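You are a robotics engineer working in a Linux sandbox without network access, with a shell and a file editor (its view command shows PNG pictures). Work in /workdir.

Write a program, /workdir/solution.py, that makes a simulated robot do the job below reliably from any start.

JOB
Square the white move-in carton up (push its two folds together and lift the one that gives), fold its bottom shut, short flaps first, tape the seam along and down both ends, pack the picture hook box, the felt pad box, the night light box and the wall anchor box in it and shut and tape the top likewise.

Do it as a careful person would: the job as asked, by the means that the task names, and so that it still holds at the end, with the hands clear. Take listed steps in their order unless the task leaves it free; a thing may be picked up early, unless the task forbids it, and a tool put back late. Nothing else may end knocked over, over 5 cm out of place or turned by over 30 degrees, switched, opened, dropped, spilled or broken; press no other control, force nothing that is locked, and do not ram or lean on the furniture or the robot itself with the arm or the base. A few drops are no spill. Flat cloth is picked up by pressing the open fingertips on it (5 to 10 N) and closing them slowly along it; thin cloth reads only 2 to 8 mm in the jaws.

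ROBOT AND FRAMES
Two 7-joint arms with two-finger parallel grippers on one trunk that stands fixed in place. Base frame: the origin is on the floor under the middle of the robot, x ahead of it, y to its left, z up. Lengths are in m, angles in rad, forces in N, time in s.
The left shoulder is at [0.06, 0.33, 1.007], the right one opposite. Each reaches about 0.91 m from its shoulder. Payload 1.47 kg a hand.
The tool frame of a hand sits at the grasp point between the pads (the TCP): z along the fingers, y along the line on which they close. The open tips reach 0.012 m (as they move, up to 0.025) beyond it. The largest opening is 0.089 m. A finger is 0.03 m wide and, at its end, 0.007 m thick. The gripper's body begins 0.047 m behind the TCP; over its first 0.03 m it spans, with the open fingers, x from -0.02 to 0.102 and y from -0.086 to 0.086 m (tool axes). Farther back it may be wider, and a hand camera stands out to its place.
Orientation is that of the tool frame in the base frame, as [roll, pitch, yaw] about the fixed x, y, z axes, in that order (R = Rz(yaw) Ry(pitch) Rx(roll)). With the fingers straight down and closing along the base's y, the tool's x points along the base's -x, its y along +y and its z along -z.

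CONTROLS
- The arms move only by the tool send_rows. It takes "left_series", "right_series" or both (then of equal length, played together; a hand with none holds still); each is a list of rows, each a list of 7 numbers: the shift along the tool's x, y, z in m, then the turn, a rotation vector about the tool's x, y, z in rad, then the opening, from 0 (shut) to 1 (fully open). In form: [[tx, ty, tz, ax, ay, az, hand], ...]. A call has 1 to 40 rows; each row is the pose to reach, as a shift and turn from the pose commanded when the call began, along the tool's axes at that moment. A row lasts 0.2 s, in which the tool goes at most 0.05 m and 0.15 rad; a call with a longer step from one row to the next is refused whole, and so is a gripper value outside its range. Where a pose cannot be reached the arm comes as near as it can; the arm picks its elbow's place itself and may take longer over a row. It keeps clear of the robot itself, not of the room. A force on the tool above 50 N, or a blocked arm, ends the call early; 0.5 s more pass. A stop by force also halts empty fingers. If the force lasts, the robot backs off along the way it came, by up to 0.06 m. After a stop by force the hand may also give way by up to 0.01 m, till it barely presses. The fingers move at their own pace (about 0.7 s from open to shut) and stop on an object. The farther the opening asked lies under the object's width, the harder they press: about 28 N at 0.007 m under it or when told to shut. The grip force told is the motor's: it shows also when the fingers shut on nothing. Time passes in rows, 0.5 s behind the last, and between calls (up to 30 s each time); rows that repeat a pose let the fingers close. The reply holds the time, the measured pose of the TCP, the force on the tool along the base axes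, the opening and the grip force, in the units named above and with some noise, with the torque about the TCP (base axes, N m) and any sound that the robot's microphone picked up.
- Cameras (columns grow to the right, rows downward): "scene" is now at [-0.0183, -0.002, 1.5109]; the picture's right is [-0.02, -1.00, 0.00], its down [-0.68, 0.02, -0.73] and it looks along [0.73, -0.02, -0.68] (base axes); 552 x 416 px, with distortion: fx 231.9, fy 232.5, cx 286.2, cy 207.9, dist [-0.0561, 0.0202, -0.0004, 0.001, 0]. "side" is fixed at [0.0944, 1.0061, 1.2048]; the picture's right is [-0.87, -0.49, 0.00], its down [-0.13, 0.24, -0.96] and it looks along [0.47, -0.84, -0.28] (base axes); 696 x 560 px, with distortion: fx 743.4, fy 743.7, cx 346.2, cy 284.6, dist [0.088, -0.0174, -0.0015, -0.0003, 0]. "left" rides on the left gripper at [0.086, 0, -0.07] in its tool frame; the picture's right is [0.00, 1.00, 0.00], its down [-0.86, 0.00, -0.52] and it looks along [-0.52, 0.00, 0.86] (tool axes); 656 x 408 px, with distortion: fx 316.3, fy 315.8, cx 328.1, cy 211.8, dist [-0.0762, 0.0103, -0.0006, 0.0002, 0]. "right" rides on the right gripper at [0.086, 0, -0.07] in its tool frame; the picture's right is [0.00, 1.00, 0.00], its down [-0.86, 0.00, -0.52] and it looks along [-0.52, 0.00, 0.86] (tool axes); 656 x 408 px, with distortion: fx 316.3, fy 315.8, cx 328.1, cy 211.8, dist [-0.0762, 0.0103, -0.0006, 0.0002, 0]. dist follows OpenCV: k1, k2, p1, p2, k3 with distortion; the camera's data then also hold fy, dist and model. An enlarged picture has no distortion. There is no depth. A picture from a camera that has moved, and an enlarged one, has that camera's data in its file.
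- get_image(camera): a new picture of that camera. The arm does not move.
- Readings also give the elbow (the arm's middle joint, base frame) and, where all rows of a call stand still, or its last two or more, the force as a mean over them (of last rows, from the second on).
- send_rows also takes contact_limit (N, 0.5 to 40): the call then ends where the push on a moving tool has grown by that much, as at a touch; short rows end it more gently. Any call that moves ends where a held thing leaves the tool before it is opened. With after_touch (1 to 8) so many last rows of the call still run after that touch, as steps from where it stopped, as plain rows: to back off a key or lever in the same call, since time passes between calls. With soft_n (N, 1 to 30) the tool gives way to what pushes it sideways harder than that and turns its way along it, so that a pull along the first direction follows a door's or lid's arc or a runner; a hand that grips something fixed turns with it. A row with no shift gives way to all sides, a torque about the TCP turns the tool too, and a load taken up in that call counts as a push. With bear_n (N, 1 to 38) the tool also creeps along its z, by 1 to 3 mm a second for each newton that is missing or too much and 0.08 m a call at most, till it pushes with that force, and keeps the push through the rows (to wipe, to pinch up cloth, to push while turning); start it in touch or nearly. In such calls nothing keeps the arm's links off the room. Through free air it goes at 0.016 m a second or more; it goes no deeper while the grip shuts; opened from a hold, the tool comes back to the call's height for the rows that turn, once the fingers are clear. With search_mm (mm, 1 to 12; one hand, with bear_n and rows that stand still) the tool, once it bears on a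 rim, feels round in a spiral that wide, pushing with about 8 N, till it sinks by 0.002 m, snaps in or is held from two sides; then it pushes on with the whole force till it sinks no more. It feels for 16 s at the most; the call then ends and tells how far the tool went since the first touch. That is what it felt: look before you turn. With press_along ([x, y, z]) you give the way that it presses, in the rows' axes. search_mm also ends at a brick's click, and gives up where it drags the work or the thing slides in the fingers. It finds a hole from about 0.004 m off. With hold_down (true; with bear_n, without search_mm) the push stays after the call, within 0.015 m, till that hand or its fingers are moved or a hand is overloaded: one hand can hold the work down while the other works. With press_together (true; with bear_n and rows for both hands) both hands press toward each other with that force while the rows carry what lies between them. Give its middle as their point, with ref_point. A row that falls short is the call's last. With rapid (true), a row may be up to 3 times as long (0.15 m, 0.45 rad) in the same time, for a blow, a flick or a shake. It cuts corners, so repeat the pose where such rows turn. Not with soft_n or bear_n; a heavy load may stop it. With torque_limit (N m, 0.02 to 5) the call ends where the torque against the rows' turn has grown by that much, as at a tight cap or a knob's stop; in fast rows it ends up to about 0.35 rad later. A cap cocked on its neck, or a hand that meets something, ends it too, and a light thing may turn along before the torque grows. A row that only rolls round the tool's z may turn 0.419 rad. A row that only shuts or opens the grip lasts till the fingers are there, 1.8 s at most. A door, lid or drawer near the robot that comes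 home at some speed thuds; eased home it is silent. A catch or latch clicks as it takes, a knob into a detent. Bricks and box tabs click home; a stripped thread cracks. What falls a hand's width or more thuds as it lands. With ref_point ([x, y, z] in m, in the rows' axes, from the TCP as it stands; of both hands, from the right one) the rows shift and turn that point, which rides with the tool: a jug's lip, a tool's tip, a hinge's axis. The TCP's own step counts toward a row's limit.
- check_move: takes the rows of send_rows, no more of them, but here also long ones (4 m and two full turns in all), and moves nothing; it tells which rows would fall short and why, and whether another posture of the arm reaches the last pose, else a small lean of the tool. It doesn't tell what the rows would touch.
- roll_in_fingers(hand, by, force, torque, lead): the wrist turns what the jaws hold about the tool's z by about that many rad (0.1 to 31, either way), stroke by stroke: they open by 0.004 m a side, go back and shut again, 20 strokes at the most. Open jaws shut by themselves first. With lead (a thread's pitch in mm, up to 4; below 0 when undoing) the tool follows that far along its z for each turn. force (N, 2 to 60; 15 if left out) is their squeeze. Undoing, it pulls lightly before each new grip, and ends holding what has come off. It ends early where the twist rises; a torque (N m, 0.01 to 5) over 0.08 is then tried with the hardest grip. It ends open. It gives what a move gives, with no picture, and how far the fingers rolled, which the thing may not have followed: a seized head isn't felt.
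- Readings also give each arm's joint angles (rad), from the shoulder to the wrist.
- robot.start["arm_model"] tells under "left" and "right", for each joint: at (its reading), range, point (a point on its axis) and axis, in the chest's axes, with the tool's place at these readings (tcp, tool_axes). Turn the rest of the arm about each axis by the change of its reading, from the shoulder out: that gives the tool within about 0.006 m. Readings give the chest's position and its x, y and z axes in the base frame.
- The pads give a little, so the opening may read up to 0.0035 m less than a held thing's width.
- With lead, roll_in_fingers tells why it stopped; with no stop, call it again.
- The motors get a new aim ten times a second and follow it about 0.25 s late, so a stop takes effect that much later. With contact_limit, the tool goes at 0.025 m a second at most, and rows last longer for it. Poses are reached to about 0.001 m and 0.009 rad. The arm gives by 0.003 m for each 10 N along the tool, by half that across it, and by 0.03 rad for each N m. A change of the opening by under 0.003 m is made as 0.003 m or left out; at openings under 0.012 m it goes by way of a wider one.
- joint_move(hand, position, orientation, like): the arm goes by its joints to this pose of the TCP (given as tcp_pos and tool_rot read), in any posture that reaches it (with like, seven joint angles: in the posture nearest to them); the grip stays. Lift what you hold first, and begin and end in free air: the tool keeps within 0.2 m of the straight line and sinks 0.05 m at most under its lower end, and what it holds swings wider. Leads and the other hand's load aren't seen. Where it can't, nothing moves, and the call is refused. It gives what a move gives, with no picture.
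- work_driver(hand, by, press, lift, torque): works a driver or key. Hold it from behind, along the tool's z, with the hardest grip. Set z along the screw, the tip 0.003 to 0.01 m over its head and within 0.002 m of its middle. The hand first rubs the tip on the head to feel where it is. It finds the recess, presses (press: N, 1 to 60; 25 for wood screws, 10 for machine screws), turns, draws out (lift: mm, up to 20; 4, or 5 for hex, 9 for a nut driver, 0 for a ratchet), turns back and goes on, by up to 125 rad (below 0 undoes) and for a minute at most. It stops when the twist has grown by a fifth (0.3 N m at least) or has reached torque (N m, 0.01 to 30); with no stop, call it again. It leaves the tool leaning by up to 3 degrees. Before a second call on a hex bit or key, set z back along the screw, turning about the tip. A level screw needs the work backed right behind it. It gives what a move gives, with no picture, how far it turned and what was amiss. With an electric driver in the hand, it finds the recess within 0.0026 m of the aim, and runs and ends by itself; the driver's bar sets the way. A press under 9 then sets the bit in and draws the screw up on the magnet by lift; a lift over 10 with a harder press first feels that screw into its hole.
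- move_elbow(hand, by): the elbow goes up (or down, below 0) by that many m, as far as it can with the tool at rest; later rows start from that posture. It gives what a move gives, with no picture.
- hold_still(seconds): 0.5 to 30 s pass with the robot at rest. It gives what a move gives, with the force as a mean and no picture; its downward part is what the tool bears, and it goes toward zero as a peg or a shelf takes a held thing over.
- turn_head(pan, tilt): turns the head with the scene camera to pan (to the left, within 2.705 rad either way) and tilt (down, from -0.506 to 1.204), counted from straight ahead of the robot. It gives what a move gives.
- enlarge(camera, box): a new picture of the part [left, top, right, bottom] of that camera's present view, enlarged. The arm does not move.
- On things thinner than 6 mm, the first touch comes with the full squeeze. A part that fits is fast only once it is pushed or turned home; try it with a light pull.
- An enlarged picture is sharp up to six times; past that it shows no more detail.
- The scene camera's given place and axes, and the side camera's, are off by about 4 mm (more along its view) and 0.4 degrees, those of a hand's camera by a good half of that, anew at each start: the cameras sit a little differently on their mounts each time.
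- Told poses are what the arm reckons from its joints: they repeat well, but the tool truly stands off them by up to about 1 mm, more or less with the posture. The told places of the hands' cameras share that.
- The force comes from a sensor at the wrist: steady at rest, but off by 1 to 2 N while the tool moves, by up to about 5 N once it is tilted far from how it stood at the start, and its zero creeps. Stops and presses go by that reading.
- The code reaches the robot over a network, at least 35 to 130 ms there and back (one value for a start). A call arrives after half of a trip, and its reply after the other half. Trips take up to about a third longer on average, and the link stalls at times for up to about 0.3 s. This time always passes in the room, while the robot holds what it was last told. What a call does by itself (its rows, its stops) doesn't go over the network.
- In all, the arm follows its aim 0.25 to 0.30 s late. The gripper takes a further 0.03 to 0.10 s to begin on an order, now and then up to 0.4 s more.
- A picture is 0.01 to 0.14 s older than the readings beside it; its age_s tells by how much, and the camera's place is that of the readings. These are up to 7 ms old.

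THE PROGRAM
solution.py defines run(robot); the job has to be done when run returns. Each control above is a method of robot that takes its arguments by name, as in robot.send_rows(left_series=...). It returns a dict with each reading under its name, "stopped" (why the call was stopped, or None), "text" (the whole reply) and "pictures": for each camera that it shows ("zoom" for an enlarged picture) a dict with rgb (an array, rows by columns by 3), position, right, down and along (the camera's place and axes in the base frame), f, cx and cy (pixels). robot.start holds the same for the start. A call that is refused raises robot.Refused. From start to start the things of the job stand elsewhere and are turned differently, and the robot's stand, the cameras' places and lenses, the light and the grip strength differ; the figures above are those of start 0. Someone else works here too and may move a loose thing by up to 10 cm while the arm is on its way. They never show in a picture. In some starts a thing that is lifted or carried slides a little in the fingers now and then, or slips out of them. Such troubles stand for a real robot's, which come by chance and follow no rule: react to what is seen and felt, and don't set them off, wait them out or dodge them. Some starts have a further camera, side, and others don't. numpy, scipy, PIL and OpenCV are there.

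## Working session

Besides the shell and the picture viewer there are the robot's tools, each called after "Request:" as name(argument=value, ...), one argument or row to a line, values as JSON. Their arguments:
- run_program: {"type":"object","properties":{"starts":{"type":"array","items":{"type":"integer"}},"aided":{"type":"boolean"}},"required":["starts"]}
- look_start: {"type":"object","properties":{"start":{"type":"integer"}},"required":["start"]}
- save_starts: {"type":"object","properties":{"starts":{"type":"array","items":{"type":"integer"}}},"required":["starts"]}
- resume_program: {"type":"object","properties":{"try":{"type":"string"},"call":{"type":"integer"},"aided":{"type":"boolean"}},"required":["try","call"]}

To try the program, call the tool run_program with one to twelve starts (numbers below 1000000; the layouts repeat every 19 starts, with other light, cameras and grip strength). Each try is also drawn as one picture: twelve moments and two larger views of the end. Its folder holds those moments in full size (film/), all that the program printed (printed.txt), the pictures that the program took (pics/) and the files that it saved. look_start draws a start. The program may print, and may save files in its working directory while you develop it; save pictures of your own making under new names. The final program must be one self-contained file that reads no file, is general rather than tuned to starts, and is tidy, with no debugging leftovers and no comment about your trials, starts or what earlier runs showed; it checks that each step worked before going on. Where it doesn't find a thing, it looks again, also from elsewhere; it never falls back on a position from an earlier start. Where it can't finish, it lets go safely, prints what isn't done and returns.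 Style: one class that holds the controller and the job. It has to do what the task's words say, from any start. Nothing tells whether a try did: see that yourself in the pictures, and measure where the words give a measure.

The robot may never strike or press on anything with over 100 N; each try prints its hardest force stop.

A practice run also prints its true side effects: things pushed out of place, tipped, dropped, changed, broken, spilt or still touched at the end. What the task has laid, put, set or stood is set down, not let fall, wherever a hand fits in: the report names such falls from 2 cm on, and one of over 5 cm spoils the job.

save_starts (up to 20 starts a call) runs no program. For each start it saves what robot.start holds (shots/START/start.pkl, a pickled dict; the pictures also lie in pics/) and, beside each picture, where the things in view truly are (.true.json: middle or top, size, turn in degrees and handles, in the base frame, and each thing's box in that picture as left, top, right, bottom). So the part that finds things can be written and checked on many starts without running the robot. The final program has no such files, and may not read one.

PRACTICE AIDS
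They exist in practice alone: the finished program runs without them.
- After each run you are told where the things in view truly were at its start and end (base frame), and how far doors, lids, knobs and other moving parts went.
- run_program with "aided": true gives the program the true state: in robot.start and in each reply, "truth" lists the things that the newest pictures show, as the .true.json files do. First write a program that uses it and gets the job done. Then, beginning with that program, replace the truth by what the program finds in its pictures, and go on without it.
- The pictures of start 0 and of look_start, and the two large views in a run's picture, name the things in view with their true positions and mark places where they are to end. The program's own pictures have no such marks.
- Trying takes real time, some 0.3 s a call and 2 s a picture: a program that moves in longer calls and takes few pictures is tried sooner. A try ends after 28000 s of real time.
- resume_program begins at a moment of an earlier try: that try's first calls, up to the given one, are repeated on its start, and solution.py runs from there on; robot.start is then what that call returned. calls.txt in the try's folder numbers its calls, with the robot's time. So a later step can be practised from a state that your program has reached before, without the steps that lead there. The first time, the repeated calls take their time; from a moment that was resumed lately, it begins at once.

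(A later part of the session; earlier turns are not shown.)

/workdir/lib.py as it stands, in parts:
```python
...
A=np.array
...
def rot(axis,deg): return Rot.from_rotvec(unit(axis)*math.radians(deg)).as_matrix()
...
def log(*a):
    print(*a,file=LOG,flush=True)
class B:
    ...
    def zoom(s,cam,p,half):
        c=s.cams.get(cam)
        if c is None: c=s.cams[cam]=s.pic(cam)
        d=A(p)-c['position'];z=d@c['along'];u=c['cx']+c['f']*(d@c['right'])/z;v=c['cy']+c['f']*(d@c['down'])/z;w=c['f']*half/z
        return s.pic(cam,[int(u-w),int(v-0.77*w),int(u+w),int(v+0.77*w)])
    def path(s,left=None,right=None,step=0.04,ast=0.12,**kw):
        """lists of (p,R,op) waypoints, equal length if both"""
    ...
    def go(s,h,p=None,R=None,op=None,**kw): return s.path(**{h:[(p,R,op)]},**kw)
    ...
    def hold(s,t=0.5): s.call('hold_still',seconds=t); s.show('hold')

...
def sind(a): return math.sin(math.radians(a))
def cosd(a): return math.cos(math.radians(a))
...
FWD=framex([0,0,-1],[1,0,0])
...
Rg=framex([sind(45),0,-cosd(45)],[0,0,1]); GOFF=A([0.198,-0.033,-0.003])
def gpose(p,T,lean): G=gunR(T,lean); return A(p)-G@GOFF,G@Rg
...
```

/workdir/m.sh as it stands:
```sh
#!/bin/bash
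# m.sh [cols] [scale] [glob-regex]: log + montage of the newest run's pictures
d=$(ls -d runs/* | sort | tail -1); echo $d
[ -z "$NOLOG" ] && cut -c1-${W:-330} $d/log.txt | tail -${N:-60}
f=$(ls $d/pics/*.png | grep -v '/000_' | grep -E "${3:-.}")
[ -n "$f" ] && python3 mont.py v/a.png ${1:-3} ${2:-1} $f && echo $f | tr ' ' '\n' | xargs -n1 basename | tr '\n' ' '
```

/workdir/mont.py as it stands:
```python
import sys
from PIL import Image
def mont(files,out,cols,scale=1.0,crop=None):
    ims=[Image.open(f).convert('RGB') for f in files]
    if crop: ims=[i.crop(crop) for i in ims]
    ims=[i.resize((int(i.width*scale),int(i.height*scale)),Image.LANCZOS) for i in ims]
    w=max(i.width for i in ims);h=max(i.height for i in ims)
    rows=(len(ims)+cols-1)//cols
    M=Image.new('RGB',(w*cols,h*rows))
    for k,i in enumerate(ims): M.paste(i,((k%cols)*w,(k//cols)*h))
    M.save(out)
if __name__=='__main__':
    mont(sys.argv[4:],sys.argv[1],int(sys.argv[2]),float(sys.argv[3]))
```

```bash
cd /workdir; W=300 ./m.sh 3 1 'zoom|right'
```

```text
runs/019_start1
1 t=188.4 L[0.5211, -0.1446, 0.9406] F[-2.1, 0.1, 14.1] w0.0727  lerr[-0.0009 -0.0006  0.0029] | C[0.448, -0.192, 0.866]y-100.0t90 kbf=90 ktf=2 fbf=90 ftf=0.7 lbf=92.5 lw=87.4 rbf=89.7 rw=87.4
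2 t=190.0 L[0.5217, -0.1457, 0.939] F[-0.9, -1.5, 16.6] w0.0756  lerr[-0.0003 -0.0017  0.0053] | C[0.449, -0.192, 0.866]y-100.0t90 kbf=90.3 ktf=2.9 fbf=90.3 lbf=92.5 lw=87.4 rbf=90 rw=87.4
3 t=194.6 R[0.5217, -0.592, 0.9131] F[-0.2, 0.1, 0.3] w0.0 jm | C[0.449, -0.192, 0.866]y-100.0t90 kbf=90.3 fbf=90.3 lbf=92.5 lw=87.4 rbf=90 rw=87.4
   q [-0.459, 0.342, -0.485, 2.121, -1.684, -0.737, 1.08]
4 t=195.8 R[0.5217, -0.5927, 0.8136] F[-0.1, 0.0, 0.2] w0.0492  | C[0.449, -0.192, 0.866]y-100.0t90 kbf=90.3 fbf=90.3 lbf=92.5 lw=87.4 rbf=90 rw=87.4
5 t=197.0 R[0.5621, -0.591, 0.773] F[0.1, -0.1, 0.1] w0.0492  | C[0.449, -0.192, 0.866]y-100.0t90 kbf=90.3 fbf=90.3 lbf=92.5 lw=87.4 rbf=90 rw=87.4
6 t=198.3 R[0.5616, -0.5919, 0.7733] F[0.1, -0.5, 0.2] w0.0221  | C[0.449, -0.192, 0.866]y-100.0t90 kbf=90.3 fbf=90.3 lbf=92.5 lw=87.4 rbf=90 rw=87.4
7 t=200.9 R[0.5631, -0.5919, 0.8325] F[-0.1, 0.1, -4.1] w0.0221  | C[0.449, -0.192, 0.866]y-100.0t90 kbf=90.3 fbf=90.3 lbf=92.5 lw=87.4 rbf=90 rw=87.4 gun[0.621, -0.575, 0.829]y0.0t0
8 t=203.6 R[0.5334, -0.5726, 1.1027] F[0.0, 0.2, -4.1] w0.0221  | C[0.449, -0.192, 0.866]y-100.0t90 kbf=90.3 fbf=90.3 lbf=92.5 lw=87.4 rbf=90 rw=87.4 gun[0.591, -0.556, 1.099]y0.0t0
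9 t=209.2 R[0.4801, -0.5126, 1.0905] F[0.0, -0.1, -3.8] w0.0221  | C[0.449, -0.192, 0.866]y-100.0t90 kbf=90.3 fbf=90.3 lbf=92.5 lw=87.4 rbf=90 rw=87.4 gun[0.482, -0.509, 1.03]y72.0t86
10 t=211.0 R[0.4692, -0.5006, 1.0885] F[-0.2, -0.8, -3.8] w0.0221  | C[0.449, -0.192, 0.866]y-100.0t90 kbf=90.3 fbf=90.3 lbf=92.5 lw=87.4 rbf=90 rw=87.4 gun[0.47, -0.519, 1.031]y145.0t90
[-0.152, -0.255, -0.367, 2.011, -2.864, -0.646, -0.518]
11 t=212.4 R[0.4915, -0.3779, 1.0535] F[-0.2, 0.5, -3.8] w0.0221  | C[0.449, -0.192, 0.866]y-100.0t90 kbf=90.3 fbf=90.3 lbf=92.5 lw=87.4 rbf=90 rw=87.4 gun[0.492, -0.396, 0.996]y167.0t90
14 t=214.8 R[0.4947, -0.3624, 1.0535] F[-0.3, -0.4, -3.8] w0.0221  right OFF 0.0095 0.009 stopped in row 8 (right hand): the force on the tool changed by as much as was asked; the  | C[0.45, -0.192, 0.866]y-100.0t90 kbf=87.1 fbf=83.7 lbf=92.5 lw=87.4 rbf=89.6 rw=87.4 gun[0.496, -0.381, 0.996]y-124.0
0.010404550991084323
15 t=215.9 R[0.4947, -0.3581, 1.054] F[-0.9, -3.6, -4.2] w0.0221  | C[0.45, -0.192, 0.866]y-100.0t90 kbf=86.9 fbf=83.4 ftf=-0.7 lbf=92.5 lw=87.4 rbf=89.6 rw=87.4 gun[0.496, -0.378, 0.997]y-104.0t90
16 t=216.9 L[0.5217, -0.1454, 0.9435] F[-2.0, 2.5, 5.7] w0.074 R[0.4947, -0.3581, 1.0539] F[-0.9, -3.6, -3.9] w0.0221 hold | C[0.45, -0.192, 0.866]y-100.0t90 kbf=86.9 fbf=83.4 ftf=-0.7 lbf=92.5 lw=87.4 rbf=89.6 rw=87.4 gun[0.496, -0.378, 0.997]y-104.0t90
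17 t=218.4 R[0.4947, -0.3583, 1.0715] F[-1.0, -3.4, -4.5] w0.0221  | C[0.45, -0.193, 0.866]y-100.0t90 kbf=86.9 fbf=83.3 ftf=-0.8 lbf=92.5 lw=87.4 rbf=89.6 rw=87.4 gun[0.495, -0.378, 1.014]y-107.0t90
18 t=219.8 R[0.4947, -0.3584, 1.0896] F[-1.1, -3.3, -4.4] w0.0221  | C[0.45, -0.193, 0.866]y-100.0t90 kbf=86.9 fbf=83.2 ftf=-0.8 lbf=92.5 lw=87.4 rbf=89.6 rw=87.4 gun[0.495, -0.378, 1.032]y-106.0t90
19 t=221.2 R[0.4947, -0.3582, 1.1078] F[-0.9, -3.2, -4.1] w0.0221  | C[0.45, -0.193, 0.866]y-100.0t90 kbf=86.9 fbf=83.2 ftf=-0.8 lbf=92.5 lw=87.4 rbf=89.6 rw=87.4 gun[0.495, -0.378, 1.051]y-107.0t90
22 t=223.6 R[0.4915, -0.3611, 1.1236] F[0.0, 0.1, -4.1] w0.0221  | C[0.45, -0.193, 0.866]y-100.0t90 kbf=86.8 fbf=83.1 ftf=-0.8 lbf=92.5 lw=87.4 rbf=89.6 rw=87.4 gun[0.493, -0.379, 1.066]y91.0t90
23 t=224.9 R[0.4933, -0.3505, 1.1292] F[-0.1, -2.9, -3.3] w0.0221  | C[0.451, -0.192, 0.866]y-100.0t90 kbf=87.9 fbf=83.1 ftf=-0.9 lbf=92.5 lw=88.7 rbf=89.6 rw=88.7 gun[0.494, -0.369, 1.072]y-93.0t90
24 t=226.1 R[0.4965, -0.3328, 1.129] F[-0.7, -5.4, -0.3] w0.0223  rerr[-0.0018 -0.0045  0.002 ] | C[0.457, -0.18, 0.866]y-99.0t90 kbf=90.3 fbf=82.8 ftf=-0.9 lbf=92.4 lw=87.4 rbf=90 rw=87.4 gun[0.498, -0.353, 1.072]y-89.0t90
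25 t=227.5 R[0.5008, -0.3065, 1.1298] F[-0.8, -5.5, -0.5] w0.0223  rerr[-0.0019 -0.0028  0.0028] | C[0.465, -0.157, 0.866]y-100.0t90 kbf=90.3 fbf=76.6 ftf=-0.8 lbf=92.4 lw=87.4 rbf=90 rw=87.4 gun[0.502, -0.327, 1.073]y-92.0t90
26 t=228.9 R[0.5056, -0.2831, 1.1308] F[-0.4, -5.4, 1.7] w0.0223  rerr[-0.0014 -0.004   0.0038] | C[0.475, -0.136, 0.866]y-102.0t90 kbf=90.3 ktf=2.4 fbf=63 ftf=-1.3 lbf=92.4 lw=87.4 rbf=90 rw=87.4 gun[0.507, -0.304, 1.074]y-81.0t91
103_zoom.png 118_zoom.png 125_zoom.png 126_right.png 133_zoom.png 134_right.png 
```

View /workdir/v/a.png

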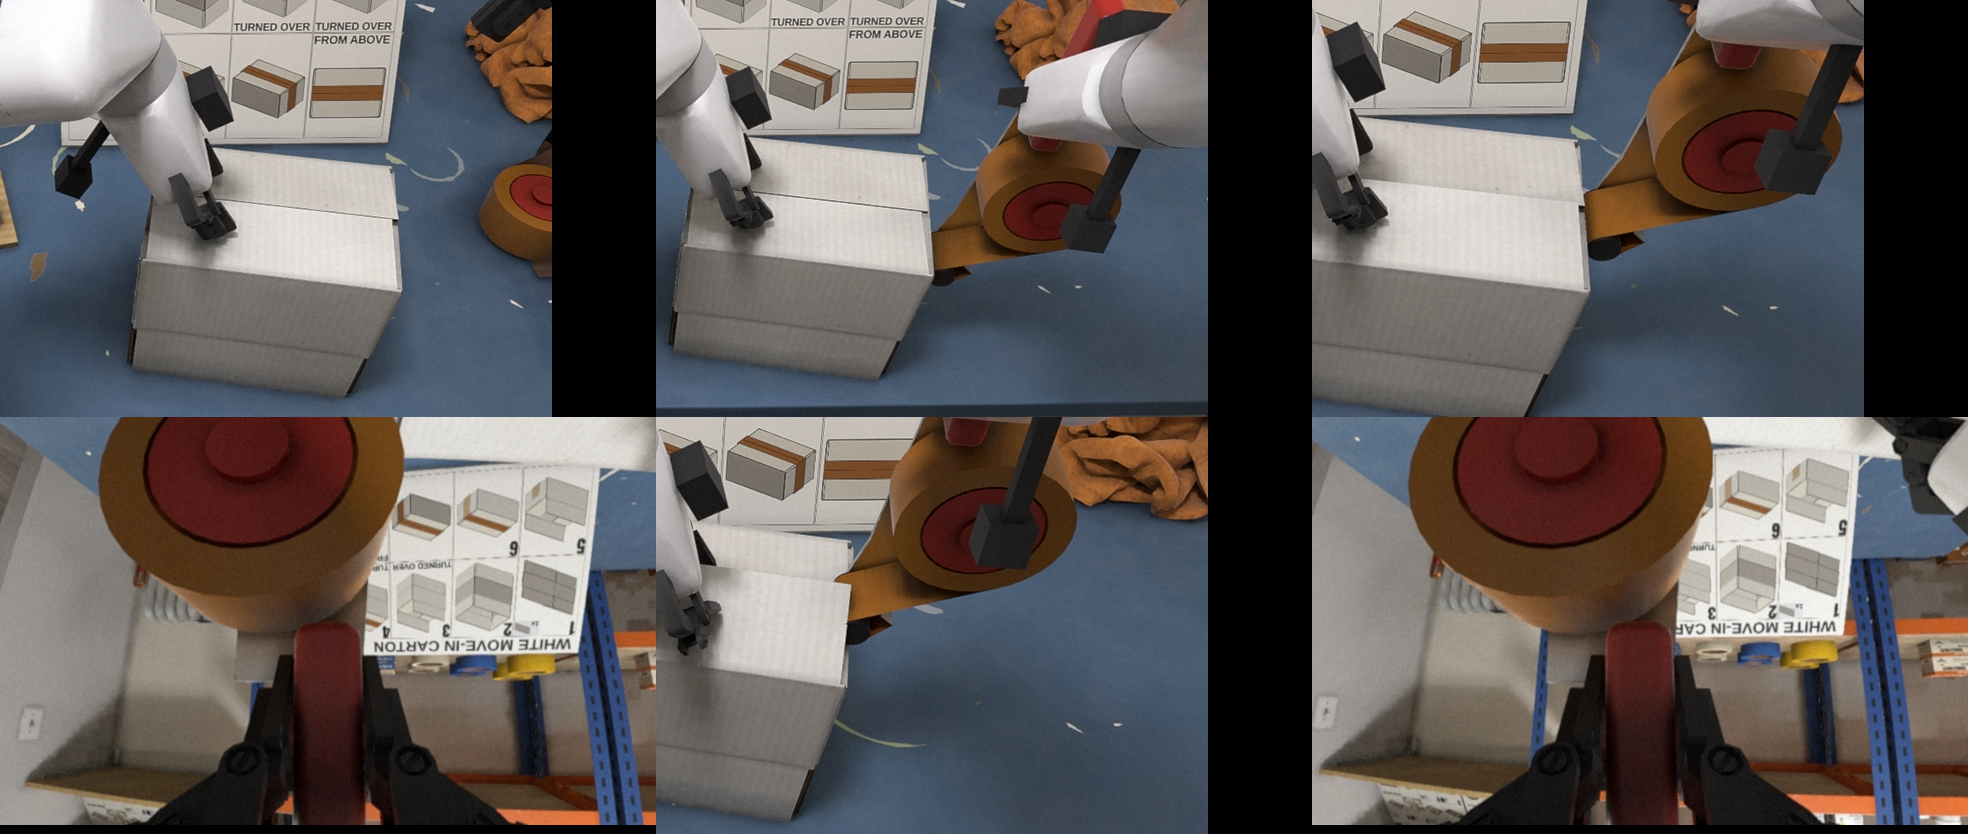

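```bash
cd /workdir
sed -n 89,93p runs/019_start1/calls.txt; cat > e.py <<'EOF'
def run(robot):
    b=B(robot); b.op['left']=0.07/0.089; b.op['right']=0
    u=A([cosd(-100),sind(-100),0]); T=-u; w=A([0.503,-0.319,0.92])+u*0.002
    b.go('right',*gpose(w+u*0.002-Z*0.065,T,0),step=0.004); b.hold(1)
    b.go('right',*gpose(w+u*0.002-Z*0.035,T,0),step=0.004)
    b.go('right',*gpose(w+u*0.002-Z*0.003,T,0),step=0.004)
    for a in(25,50,70,90): b.go('right',*gpose(w+u*(0.0125-0.010*cosd(a))*cosd(a)+Z*(0.0125-0.003)*sind(a),T,0),step=0.003)
    for k in range(3): b.go('right',*gpose(w-u*0.025*(k+1)+Z*0.009,T,0),step=0.005)
    b.hold(0.5)
    b.zoom('scene',w,0.2)
    b.go('right',*gpose(w-u*0.085+Z*0.04,T,0),step=0.005)
    b.zoom('scene',w,0.2)
EOF
cat lib.py e.py > solution.py
```

```text
89 212.4 s send_rows
90 212.5 s get_image
91 212.6 s enlarge
92 214.8 s send_rows
93 215.9 s send_rows
```

Request:
resume_program(
  try="019_start1",
  call=91,
  aided=true,
)

```text
start 1: the program ran to its end; ended at 237 s after 17 calls; force stops 0; side effects: mk carton back bottom is still touched; mk carton front bottom is still touched; picture: runs/020_start1/film.png
truly, at the start (base frame, m): picture hook box middle [0.652, 0.213, 0.766], turned -79.0 degrees; white move-in carton inside top [0.545, -0.23, 0.818], turned -90.0 degrees; felt pad box middle [0.674, 0.099, 0.763], turned -79.0 degrees; night light box middle [0.75, 0.233, 0.768], turned -79.0 degrees; wall anchor box middle [0.772, 0.119, 0.765], turned -79.0 degrees; white move-in carton left bottom flap middle [0.505, -0.195, 0.748], turned to 0.0 degrees (shut 90.0, open 0.0); white move-in carton front bottom flap middle [0.501, -0.23, 0.742], turned to 0.0 degrees (shut 90.0, open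 0.0); white move-in carton left wall middle [0.59, -0.195, 0.748], turned to 2.0 degrees (shut 90.0, open 0.0); white move-in carton back bottom flap middle [0.501, -0.38, 0.751], turned to 0.0 degrees (shut 90.0, open 0.0); white move-in carton right bottom flap middle [0.505, -0.415, 0.744], turned to -0.0 degrees (shut 90.0, open 0.0); white move-in carton back wall middle [0.59, -0.38, 0.751], turned to 178.0 degrees (shut 90.0, open 0.0); white move-in carton left top flap middle [0.675, -0.195, 0.748], turned to 0.0 degrees (shut 90.0, open 0.0); white move-in carton front top flap middle [0.679, -0.23, 0.742], turned to 0.0 degrees (shut 90.0, open 0.0); white move-in carton right wall middle [0.59, -0.415, 0.744], turned to 2.0 degrees (shut 90.0, open 0.0); white move-in carton back top flap middle [0.679, -0.38, 0.751], turned to 0.0 degrees (shut 90.0, open 0.0); white move-in carton right top flap middle [0.675, -0.415, 0.744], turned to -0.0 degrees (shut 90.0, open 0.0)
truly, at the end (base frame, m): white move-in carton middle [0.449, -0.192, 0.866], turned -100.0 degrees; picture hook box middle [0.652, 0.213, 0.766], turned -79.0 degrees; white move-in carton inside top [0.525, -0.206, 0.911], turned -100.0 degrees; felt pad box middle [0.674, 0.099, 0.763], turned -79.0 degrees; night light box middle [0.75, 0.233, 0.768], turned -79.0 degrees; wall anchor box middle [0.772, 0.119, 0.765], turned -79.0 degrees; white move-in carton left bottom flap middle [0.535, -0.136, 0.912], turned to 92.5 degrees (shut 90.0, open 0.0); white move-in carton front bottom flap middle [0.487, -0.199, 0.917], turned to 90.3 degrees (shut 90.0, open 0.0); white move-in carton back bottom flap middle [0.562, -0.219, 0.917], turned to 90.3 degrees (shut 90.0, open 0.0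); white move-in carton left wall middle [0.544, -0.099, 0.866], turned to 87.4 degrees (shut 90.0, open 0.0); white move-in carton back wall middle [0.599, -0.225, 0.866], turned to 92.6 degrees (shut 90.0, open 0.0); white move-in carton right bottom flap middle [0.513, -0.282, 0.913], turned to 90.0 degrees (shut 90.0, open 0.0); white move-in carton left top flap middle [0.544, -0.099, 0.781], turned to -0.0 degrees (shut 90.0, open 0.0); white move-in carton front top flap middle [0.449, -0.192, 0.778], turned to -0.1 degrees (shut 90.0, open 0.0); white move-in carton right wall middle [0.505, -0.319, 0.866], turned to 87.4 degrees (shut 90.0, open 0.0); white move-in carton back top flap middle [0.597, -0.225, 0.778], turned to 2.7 degrees (shut 90.0, open 0.0)
truly, parts that move: white move-in carton left bottom flap turns from 90 (shut) to 0 (open) degrees: 0 at the start, 0 to 92.5 on the way, 92.5 at the end; white move-in carton front bottom flap turns from 90 (shut) to 0 (open) degrees: 0 at the start, 0 to 90.3 on the way, 90.3 at the end; white move-in carton left wall turns from 90 (shut) to 0 (open) degrees: 2 at the start, 2 to 87.4 on the way, 87.4 at the end; white move-in carton back bottom flap turns from 90 (shut) to 0 (open) degrees: 0 at the start, 0 to 90.3 on the way, 90.3 at the end; white move-in carton right bottom flap turns from 90 (shut) to 0 (open) degrees: -0 at the start, -0 to 90 on the way, 90 at the end; white move-in carton back wall turns from 90 (shut) to 0 (open) degrees: 178 at the start, 92.6 to 178 on the way, 92.6 at the end; white move-in carton left top flap turns from 90 (shut) to 0 (open) degrees: 0 at the start, 0 to 0 on the way, -0 at the end; white move-in carton front top flap turns from 90 (shut) to 0 (open) degrees: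 0 at the start, -0.2 to 1.1 on the way, -0.1 at the end
```

```bash
cd /workdir; W=230 ./m.sh 2 1.3 'zoom|right'
```

```text
runs/020_start1
1 t=213.2 R[0.4992, -0.4463, 1.0507] F[0.0, 0.2, 0.2] w0.0  | C[0.449, -0.192, 0.866]y-100.0t90 kbf=90.3 ktf=2.8 fbf=90.3 lbf=92.5 lw=87.4 rbf=90 rw=87.4
2 t=218.4 R[0.4923, -0.3547, 1.0534] F[-0.1, 0.5, 0.1] w0.0  | C[0.449, -0.192, 0.866]y-100.0t90 kbf=90.3 ktf=2.7 fbf=90.3 lbf=92.5 lw=87.4 rbf=90 rw=87.4
3 t=220.0 L[0.5213, -0.1456, 0.9386] F[-1.4, -0.5, 16.0] w0.076 R[0.4922, -0.3548, 1.0532] F[-0.1, 0.1, 0.1] w0.0 hold | C[0.449, -0.192, 0.866]y-100.0t90 kbf=90.3 ktf=2.7 fbf=90.3 lbf=92.5 lw=87.4 rbf=90 rw=87.4
4 t=222.2 R[0.492, -0.3551, 1.0833] F[0.0, 0.0, 0.0] w0.0  | C[0.449, -0.192, 0.866]y-100.0t90 kbf=90.3 ktf=2.7 fbf=90.3 lbf=92.5 lw=87.4 rbf=90 rw=87.4
5 t=224.4 R[0.4923, -0.3553, 1.1149] F[0.0, 0.0, 0.0] w0.0  | C[0.449, -0.192, 0.866]y-100.0t90 kbf=90.3 ktf=2.7 fbf=90.3 lbf=92.5 lw=87.4 rbf=90 rw=87.4
6 t=225.7 R[0.4924, -0.3561, 1.1217] F[-0.2, 0.0, 0.0] w0.0  | C[0.449, -0.192, 0.866]y-100.0t90 kbf=90.3 ktf=2.7 fbf=90.3 lbf=92.5 lw=87.4 rbf=90 rw=87.4
7 t=226.7 R[0.4916, -0.3573, 1.1253] F[0.0, 0.2, 0.1] w0.0  | C[0.449, -0.192, 0.866]y-100.0t90 kbf=90.3 ktf=2.7 fbf=90.3 lbf=92.5 lw=87.4 rbf=90 rw=87.4
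8 t=227.5 R[0.4921, -0.3562, 1.1266] F[-0.1, 0.1, 0.0] w0.0  | C[0.449, -0.192, 0.866]y-100.0t90 kbf=90.3 ktf=2.7 fbf=90.3 lbf=92.5 lw=87.4 rbf=90 rw=87.4
9 t=228.6 R[0.4923, -0.3527, 1.127] F[-0.1, 0.0, 0.1] w0.0  | C[0.449, -0.192, 0.866]y-100.0t90 kbf=90.3 ktf=2.7 fbf=90.3 lbf=92.5 lw=87.4 rbf=90 rw=87.4
10 t=230.4 R[0.4966, -0.3285, 1.1266] F[0.0, 0.1, 0.3] w0.0  | C[0.449, -0.192, 0.866]y-100.0t90 kbf=90.3 ktf=2.7 fbf=90.3 lbf=92.5 lw=87.4 rbf=90 rw=87.4
11 t=232.0 R[0.5008, -0.3043, 1.1269] F[0.1, 0.0, 0.0] w0.0  | C[0.449, -0.192, 0.866]y-100.0t90 kbf=90.3 ktf=2.7 fbf=90.3 lbf=92.5 lw=87.4 rbf=90 rw=87.4
12 t=233.7 R[0.5053, -0.279, 1.1273] F[0.1, -0.2, 0.2] w0.0  | C[0.449, -0.192, 0.866]y-100.0t90 kbf=90.3 ktf=2.7 fbf=90.3 lbf=92.5 lw=87.4 rbf=90 rw=87.4
13 t=234.7 L[0.5213, -0.1456, 0.9386] F[-1.5, -0.4, 16.0] w0.076 R[0.5053, -0.2794, 1.1273] F[0.0, -0.3, 0.2] w0.0 hold | C[0.449, -0.192, 0.866]y-100.0t90 kbf=90.3 ktf=2.7 fbf=90.3 lbf=92.5 lw=87.4 rbf=90 rw=87.4
16 t=236.9 R[0.5065, -0.2696, 1.1581] F[0.0, 0.2, 0.2] w0.0  | C[0.449, -0.192, 0.866]y-100.0t90 kbf=90.3 ktf=2.7 fbf=90.3 lbf=92.5 lw=87.4 rbf=90 rw=87.4
119_zoom.png 136_zoom.png 138_zoom.png 
```

View /workdir/v/a.png

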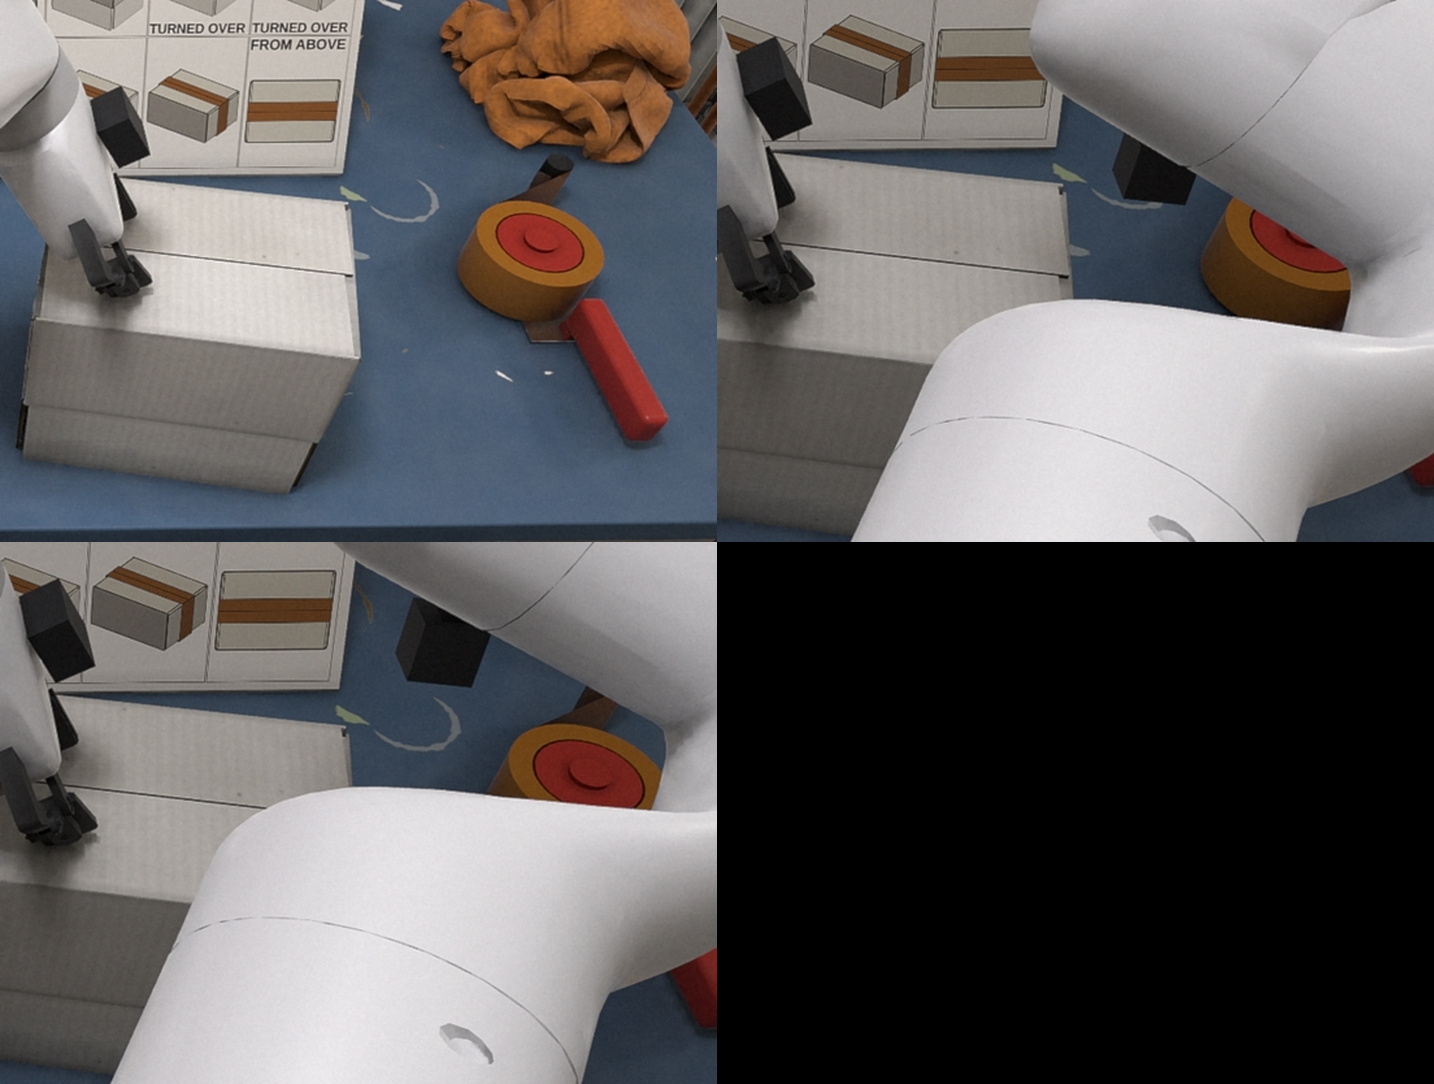

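```bash
cd /workdir; sed -n 76,95p runs/020_start1/calls.txt; echo; sed -n 76,93p runs/019_start1/calls.txt; cat runs/020_start1/printed.txt | head
```

```text
76 186.1 s send_rows
77 187.1 s send_rows
78 187.2 s enlarge
79 188.4 s send_rows
80 190.0 s send_rows
81 190.1 s joint_move
82 191.3 s send_rows
83 192.6 s send_rows
84 193.8 s send_rows
85 195.7 s send_rows
86 198.1 s send_rows
87 199.3 s send_rows
88 201.2 s send_rows
89 203.6 s send_rows
90 203.6 s get_image
91 203.7 s enlarge
92 213.2 s send_rows
93 218.4 s send_rows
94 220.0 s hold_still
95 222.2 s send_rows

76 186.1 s send_rows
77 187.1 s send_rows
78 187.2 s enlarge
79 188.4 s send_rows
80 190.0 s send_rows
81 194.6 s joint_move
82 195.8 s send_rows
83 197.0 s send_rows
84 198.3 s send_rows
85 200.9 s send_rows
86 203.6 s send_rows
87 209.2 s send_rows
88 211.0 s send_rows
89 212.4 s send_rows
90 212.5 s get_image
91 212.6 s enlarge
92 214.8 s send_rows
93 215.9 s send_rows
```

View /workdir/runs/020_start1/film.png

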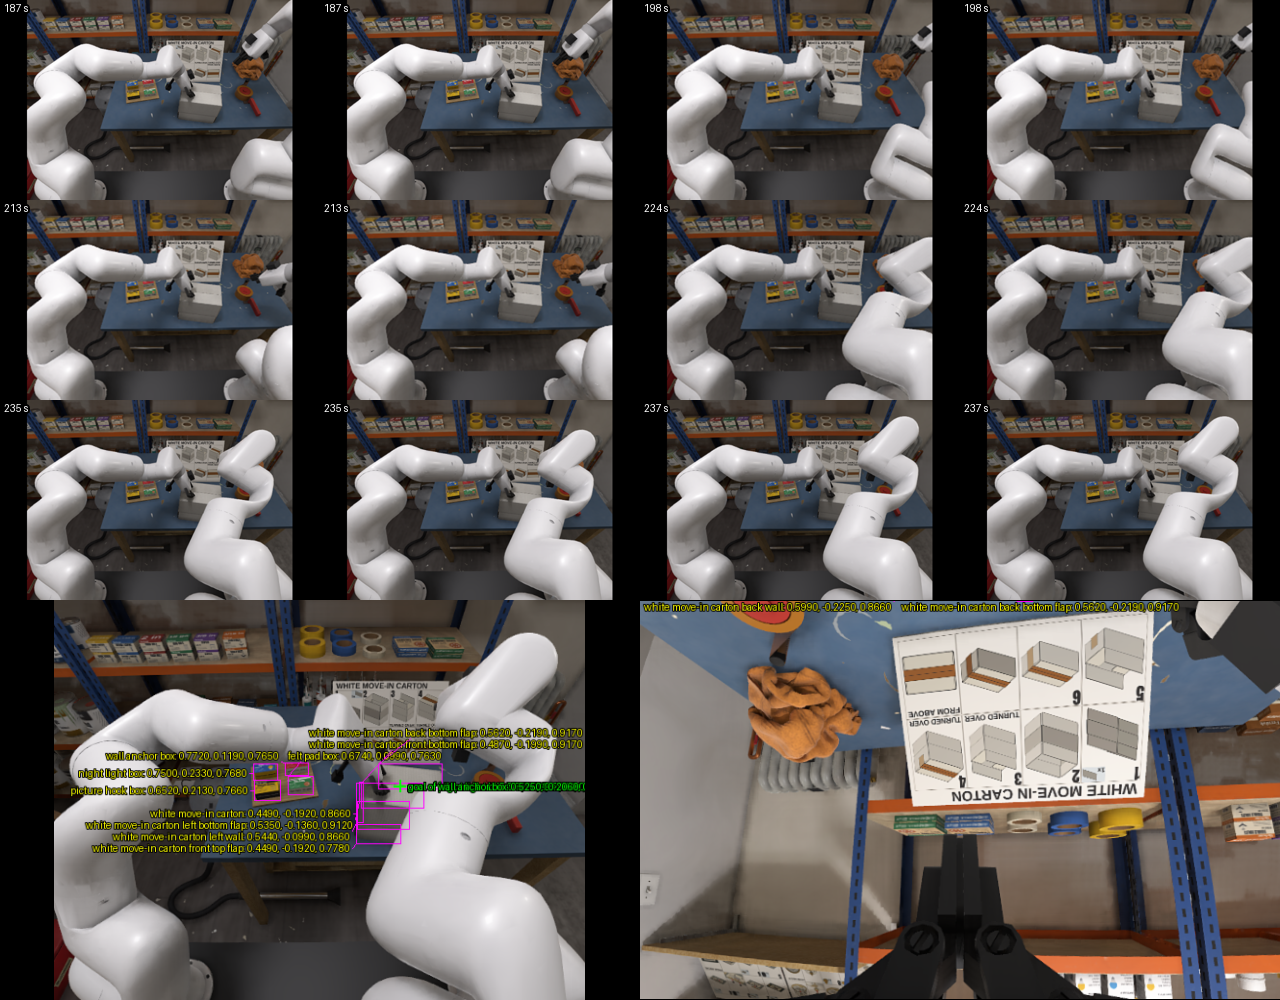

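```bash
cd /workdir
cat > e.py <<'EOF'
def run(robot):
    b=B(robot)
    b.go('left',b.cmd['left'][0]-Z*0.007,step=0.003); b.go('left',b.cmd['left'][0]-Z*0.004,step=0.003)
    g=A([0.562,-0.592,0.773])
    b.go('right',g+[-0.04,0,0.2],FWD); b.go('right',g+[-0.04,0,0.14],Rg); log(b.last['right_joint angles'])
    b.go('right',g+[-0.04,0,0.04],op=0.55)
    b.go('right',g,step=0.02); log(b.last['right_joint angles'])
    b.go('right',op=0)
    b.go('right',g+[0,0,0.06],step=0.01)
    b.go('right',g+[-0.03,0.02,0.33],step=0.03); log(b.last['right_joint angles'])
    u=A([cosd(-100),sind(-100),0]); T=-u; w=A([0.503,-0.319,0.92])+u*0.002
    p1,R1=gpose(w+u*0.15-Z*0.03,T,0); p0=b.cmd['right'][0]
    b.path(right=[(p0+(p1-p0)*k/6,rot(Z,-10*k/6)@Rg@rot(Z,-30*k)) for k in range(1,7)]+[(p1,R1)])
    log(b.last['right_joint angles'])
    if 'out of reach' in b.last['text']: return
    b.go('right',*gpose(w+u*0.025-Z*0.065,T,0))
    b.go('right',*gpose(w+u*0.002-Z*0.065,T,0),step=0.004); b.hold(1)
    b.go('right',*gpose(w+u*0.002-Z*0.035,T,0),step=0.004)
    b.go('right',*gpose(w+u*0.002-Z*0.003,T,0),step=0.004)
    for a in(25,50,70,90): b.go('right',*gpose(w+u*(0.0125-0.010*cosd(a))*cosd(a)+Z*(0.0125-0.003)*sind(a),T,0),step=0.003)
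    for k in range(3): b.go('right',*gpose(w-u*0.025*(k+1)+Z*0.009,T,0),step=0.005)
    b.hold(0.5)
    b.zoom('scene',w,0.2)
    b.go('right',*gpose(w-u*0.085+Z*0.04,T,0),step=0.005)
    b.zoom('scene',w,0.2)
EOF
cat lib.py e.py > solution.py
```

```text
(no output)
```

Request:
resume_program(
  try="018_start1",
  call=78,
  aided=true,
)

```text
start 1: the program ran to its end; ended at 235 s after 28 calls; force stops 0; side effects: mk carton back bottom is still touched; mk carton front bottom is still touched; mk gun is still touched; picture: runs/021_start1/film.png
truly, at the start (base frame, m): picture hook box middle [0.652, 0.213, 0.766], turned -79.0 degrees; white move-in carton inside top [0.545, -0.23, 0.818], turned -90.0 degrees; felt pad box middle [0.674, 0.099, 0.763], turned -79.0 degrees; night light box middle [0.75, 0.233, 0.768], turned -79.0 degrees; wall anchor box middle [0.772, 0.119, 0.765], turned -79.0 degrees; white move-in carton left bottom flap middle [0.505, -0.195, 0.748], turned to 0.0 degrees (shut 90.0, open 0.0); white move-in carton front bottom flap middle [0.501, -0.23, 0.742], turned to 0.0 degrees (shut 90.0, open 0.0); white move-in carton left wall middle [0.59, -0.195, 0.748], turned to 2.0 degrees (shut 90.0, open 0.0); white move-in carton back bottom flap middle [0.501, -0.38, 0.751], turned to 0.0 degrees (shut 90.0, open 0.0); white move-in carton right bottom flap middle [0.505, -0.415, 0.744], turned to -0.0 degrees (shut 90.0, open 0.0); white move-in carton back wall middle [0.59, -0.38, 0.751], turned to 178.0 degrees (shut 90.0, open 0.0); white move-in carton left top flap middle [0.675, -0.195, 0.748], turned to 0.0 degrees (shut 90.0, open 0.0); white move-in carton front top flap middle [0.679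, -0.23, 0.742], turned to 0.0 degrees (shut 90.0, open 0.0); white move-in carton right wall middle [0.59, -0.415, 0.744], turned to 2.0 degrees (shut 90.0, open 0.0); white move-in carton back top flap middle [0.679, -0.38, 0.751], turned to 0.0 degrees (shut 90.0, open 0.0); white move-in carton right top flap middle [0.675, -0.415, 0.744], turned to -0.0 degrees (shut 90.0, open 0.0)
truly, at the end (base frame, m): white move-in carton middle [0.449, -0.192, 0.866], turned -100.0 degrees; picture hook box middle [0.652, 0.213, 0.766], turned -79.0 degrees; white move-in carton inside top [0.525, -0.206, 0.911], turned -100.0 degrees; felt pad box middle [0.674, 0.099, 0.763], turned -79.0 degrees; night light box middle [0.75, 0.233, 0.768], turned -79.0 degrees; wall anchor box middle [0.772, 0.119, 0.765], turned -79.0 degrees; white move-in carton left bottom flap middle [0.535, -0.136, 0.912], turned to 92.5 degrees (shut 90.0, open 0.0); white move-in carton front bottom flap middle [0.487, -0.199, 0.917], turned to 90.3 degrees (shut 90.0, open 0.0); red tape gun middle [0.51, -0.288, 1.101], turned -122.0 degrees; white move-in carton back bottom flap middle [0.562, -0.219, 0.917], turned to 90.3 degrees (shut 90.0, open 0.0); white move-in carton left wall middle [0.544, -0.099, 0.866], turned to 87.4 degrees (shut 90.0, open 0.0); white move-in carton back wall middle [0.599, -0.225, 0.866], turned to 92.6 degrees (shut 90.0, open 0.0); white move-in carton right bottom flap middle [0.513, -0.282, 0.913], turned to 90.1 degrees (shut 90.0, open 0.0); white move-in carton left top flap middle [0.544, -0.099, 0.781], turned to -0.0 degrees (shut 90.0, open 0.0); white move-in carton front top flap middle [0.449, -0.192, 0.778], turned to -0.1 degrees (shut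 90.0, open 0.0); white move-in carton right wall middle [0.505, -0.319, 0.866], turned to 87.4 degrees (shut 90.0, open 0.0)
truly, parts that move: white move-in carton left bottom flap turns from 90 (shut) to 0 (open) degrees: 0 at the start, 0 to 92.5 on the way, 92.5 at the end; white move-in carton front bottom flap turns from 90 (shut) to 0 (open) degrees: 0 at the start, 0 to 90.3 on the way, 90.3 at the end; white move-in carton left wall turns from 90 (shut) to 0 (open) degrees: 2 at the start, 2 to 87.4 on the way, 87.4 at the end; white move-in carton back bottom flap turns from 90 (shut) to 0 (open) degrees: 0 at the start, 0 to 90.3 on the way, 90.3 at the end; white move-in carton right bottom flap turns from 90 (shut) to 0 (open) degrees: -0 at the start, -0 to 90.1 on the way, 90.1 at the end; white move-in carton back wall turns from 90 (shut) to 0 (open) degrees: 178 at the start, 92.6 to 178 on the way, 92.6 at the end; white move-in carton left top flap turns from 90 (shut) to 0 (open) degrees: 0 at the start, 0 to 0 on the way, -0 at the end; white move-in carton front top flap turns from 90 (shut) to 0 (open) degrees: 0 at the start, -0.1 to 1.1 on the way, -0.1 at the end
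```

```bash
cd /workdir; W=190 ./m.sh 3 1 'zoom|right'
```

```text
runs/021_start1
1 t=188.5 L[0.5212, -0.145, 0.9396] F[-1.5, 0.2, 13.4] w0.0751  | C[0.448, -0.192, 0.866]y-100.0t90 kbf=90.2 ktf=2.1 fbf=90.2 ftf=0.6 lbf=92.5 lw=87.4 rbf=89.9 rw=87.4
2 t=189.5 L[0.5216, -0.1453, 0.9391] F[-1.2, -0.8, 16.6] w0.076  lerr[-0.0004 -0.0013  0.0054] | C[0.449, -0.192, 0.866]y-100.0t90 kbf=90.3 ktf=2.6 fbf=90.3 lbf=92.5 lw=87.4 rbf=90 rw=87.4
3 t=193.7 R[0.523, -0.592, 0.9728] F[0.0, 0.3, 0.0] w0.0  | C[0.449, -0.192, 0.866]y-100.0t90 kbf=90.3 ktf=2.6 fbf=90.3 lbf=92.5 lw=87.4 rbf=90 rw=87.4
4 t=195.8 R[0.5224, -0.5923, 0.9124] F[-0.2, -0.1, 0.2] w0.0  | C[0.449, -0.192, 0.866]y-100.0t90 kbf=90.3 fbf=90.3 lbf=92.5 lw=87.4 rbf=90 rw=87.4
[-0.492, 0.045, -0.068, 2.339, 1.431, 0.394, -1.836]
5 t=197.0 R[0.5223, -0.592, 0.8128] F[-0.1, -0.1, 0.0] w0.0492  | C[0.449, -0.192, 0.866]y-100.0t90 kbf=90.3 fbf=90.3 lbf=92.5 lw=87.4 rbf=90 rw=87.4
6 t=199.0 R[0.562, -0.5918, 0.7722] F[0.0, 0.2, 0.2] w0.0492  | C[0.449, -0.192, 0.866]y-100.0t90 kbf=90.3 fbf=90.3 lbf=92.5 lw=87.4 rbf=90 rw=87.4
[-0.463, 0.485, -0.065, 2.122, 1.997, 0.424, -2.396]
7 t=200.3 R[0.5615, -0.5918, 0.7724] F[-1.2, 0.5, 1.4] w0.0221  | C[0.449, -0.192, 0.866]y-100.0t90 kbf=90.3 fbf=90.3 lbf=92.5 lw=87.4 rbf=90 rw=87.4
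8 t=202.1 R[0.5616, -0.5916, 0.8325] F[-0.2, 0.1, -4.1] w0.0221  | C[0.449, -0.192, 0.866]y-100.0t90 kbf=90.3 fbf=90.3 lbf=92.5 lw=87.4 rbf=90 rw=87.4 gun[0.619, -0.575, 0.829]y0.0t0
9 t=205.5 R[0.5327, -0.5724, 1.1021] F[-0.1, 0.2, -4.1] w0.0221  | C[0.449, -0.192, 0.866]y-100.0t90 kbf=90.3 fbf=90.3 lbf=92.5 lw=87.4 rbf=90 rw=87.4 gun[0.59, -0.555, 1.099]y0.0t0
[-0.511, -0.255, -0.061, 2.204, 0.7, 0.618, -1.037]
10 t=211.2 R[0.4796, -0.5126, 1.0903] F[0.1, -0.1, -3.9] w0.0221  | C[0.449, -0.192, 0.866]y-100.0t90 kbf=90.3 fbf=90.3 lbf=92.5 lw=87.4 rbf=90 rw=87.4 gun[0.481, -0.509, 1.03]y72.0t86
11 t=213.2 R[0.4694, -0.5004, 1.0876] F[-0.1, 0.1, -4.0] w0.0221  | C[0.449, -0.192, 0.866]y-100.0t90 kbf=90.3 fbf=90.3 lbf=92.5 lw=87.4 rbf=90 rw=87.4 gun[0.469, -0.518, 1.03]y138.0t90
[0.199, -0.738, -0.602, 2.571, -0.485, 0.461, -3.046]
12 t=214.6 R[0.4907, -0.3778, 1.0524] F[-0.2, 0.0, -4.0] w0.0221  | C[0.449, -0.192, 0.866]y-100.0t90 kbf=90.3 fbf=90.3 lbf=92.5 lw=87.4 rbf=90 rw=87.4 gun[0.491, -0.396, 0.995]y141.0t90
13 t=216.4 R[0.4942, -0.3578, 1.0517] F[-1.4, -4.3, -3.8] w0.0221  rerr[ 0.0006 -0.0029 -0.0013] | C[0.449, -0.192, 0.866]y-100.0t90 kbf=90.3 fbf=90.3 lbf=92.5 lw=87.4 rbf=90 rw=87.4 gun[0.4
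14 t=218.0 L[0.5215, -0.1454, 0.939] F[-1.4, -0.5, 16.0] w0.076 R[0.4945, -0.3575, 1.0518] F[-1.4, -4.2, -3.8] w0.0221 hold | C[0.449, -0.192, 0.866]y-100.0t90 kbf=90.3 fbf=90.3 lbf=92.5 lw=
15 t=220.2 R[0.4945, -0.3575, 1.0816] F[-1.3, -4.1, -4.2] w0.0221  rerr[ 0.0009 -0.0026 -0.0014] heard: rip | C[0.449, -0.192, 0.867]y-100.0t90 kbf=90.3 fbf=90.3 lbf=92.5 lw=87.4 rbf=90 rw=8
16 t=222.4 R[0.4947, -0.3572, 1.114] F[-0.9, -4.0, -4.5] w0.0221  heard: rip | C[0.449, -0.192, 0.867]y-100.0t90 kbf=90.3 fbf=90.3 lbf=92.5 lw=87.4 rbf=90 rw=87.4 gun[0.495, -0.377, 1.057]y-
17 t=223.7 R[0.4945, -0.3566, 1.1221] F[-0.2, -1.4, -3.4] w0.0221  | C[0.449, -0.192, 0.866]y-100.0t90 kbf=90.3 fbf=90.3 lbf=92.5 lw=87.4 rbf=90 rw=87.4 gun[0.495, -0.375, 1.065]y-104.0t90
18 t=224.7 R[0.4943, -0.3562, 1.1253] F[0.0, -0.2, -3.9] w0.0221  | C[0.449, -0.192, 0.866]y-100.0t90 kbf=90.3 fbf=90.3 lbf=92.5 lw=87.4 rbf=90 rw=87.4 gun[0.495, -0.375, 1.068]y-109.0t90
19 t=225.5 R[0.4944, -0.3565, 1.1265] F[-0.1, 0.1, -4.0] w0.0221  | C[0.449, -0.192, 0.866]y-100.0t90 kbf=90.3 fbf=90.3 lbf=92.5 lw=87.4 rbf=90 rw=87.4 gun[0.495, -0.375, 1.069]y-109.0t90
20 t=226.7 R[0.4955, -0.3532, 1.128] F[0.0, -0.4, -3.1] w0.0221  | C[0.449, -0.192, 0.866]y-100.0t90 kbf=90.3 fbf=90.3 lbf=92.5 lw=87.4 rbf=90 rw=87.4 gun[0.496, -0.372, 1.071]y-98.0t90
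21 t=228.6 R[0.4992, -0.3277, 1.1296] F[0.0, -0.7, 3.3] w0.0221  heard: rip | C[0.449, -0.192, 0.866]y-100.0t90 kbf=90.3 fbf=90.3 lbf=92.5 lw=87.4 rbf=90 rw=87.4 gun[0.5, -0.346, 1.072]y-87.
22 t=230.2 R[0.5034, -0.3042, 1.1296] F[0.2, -0.8, 3.0] w0.0221  heard: rip | C[0.449, -0.192, 0.866]y-100.0t90 kbf=90.3 fbf=90.3 lbf=92.5 lw=87.4 rbf=90 rw=87.4 gun[0.504, -0.322, 1.072]y-8
23 t=231.8 R[0.5079, -0.2795, 1.1294] F[0.0, -0.9, 3.1] w0.0221  heard: rip | C[0.449, -0.192, 0.866]y-100.0t90 kbf=90.3 fbf=90.3 lbf=92.5 lw=87.4 rbf=90 rw=87.4 gun[0.508, -0.298, 1.072]y-8
24 t=232.9 L[0.5216, -0.1455, 0.9388] F[-1.3, -0.4, 15.8] w0.0756 R[0.5079, -0.2794, 1.1294] F[0.0, -0.9, 3.1] w0.0221 hold | C[0.449, -0.192, 0.866]y-100.0t90 kbf=90.3 fbf=90.3 lbf=92.5 lw=
27 t=235.2 R[0.5101, -0.2693, 1.1581] F[0.0, 0.1, -4.2] w0.0221  | C[0.449, -0.192, 0.866]y-100.0t90 kbf=90.3 fbf=90.3 lbf=92.5 lw=87.4 rbf=90.1 rw=87.4 gun[0.51, -0.288, 1.101]y-121.0t90
104_zoom.png 133_zoom.png 135_zoom.png 
```

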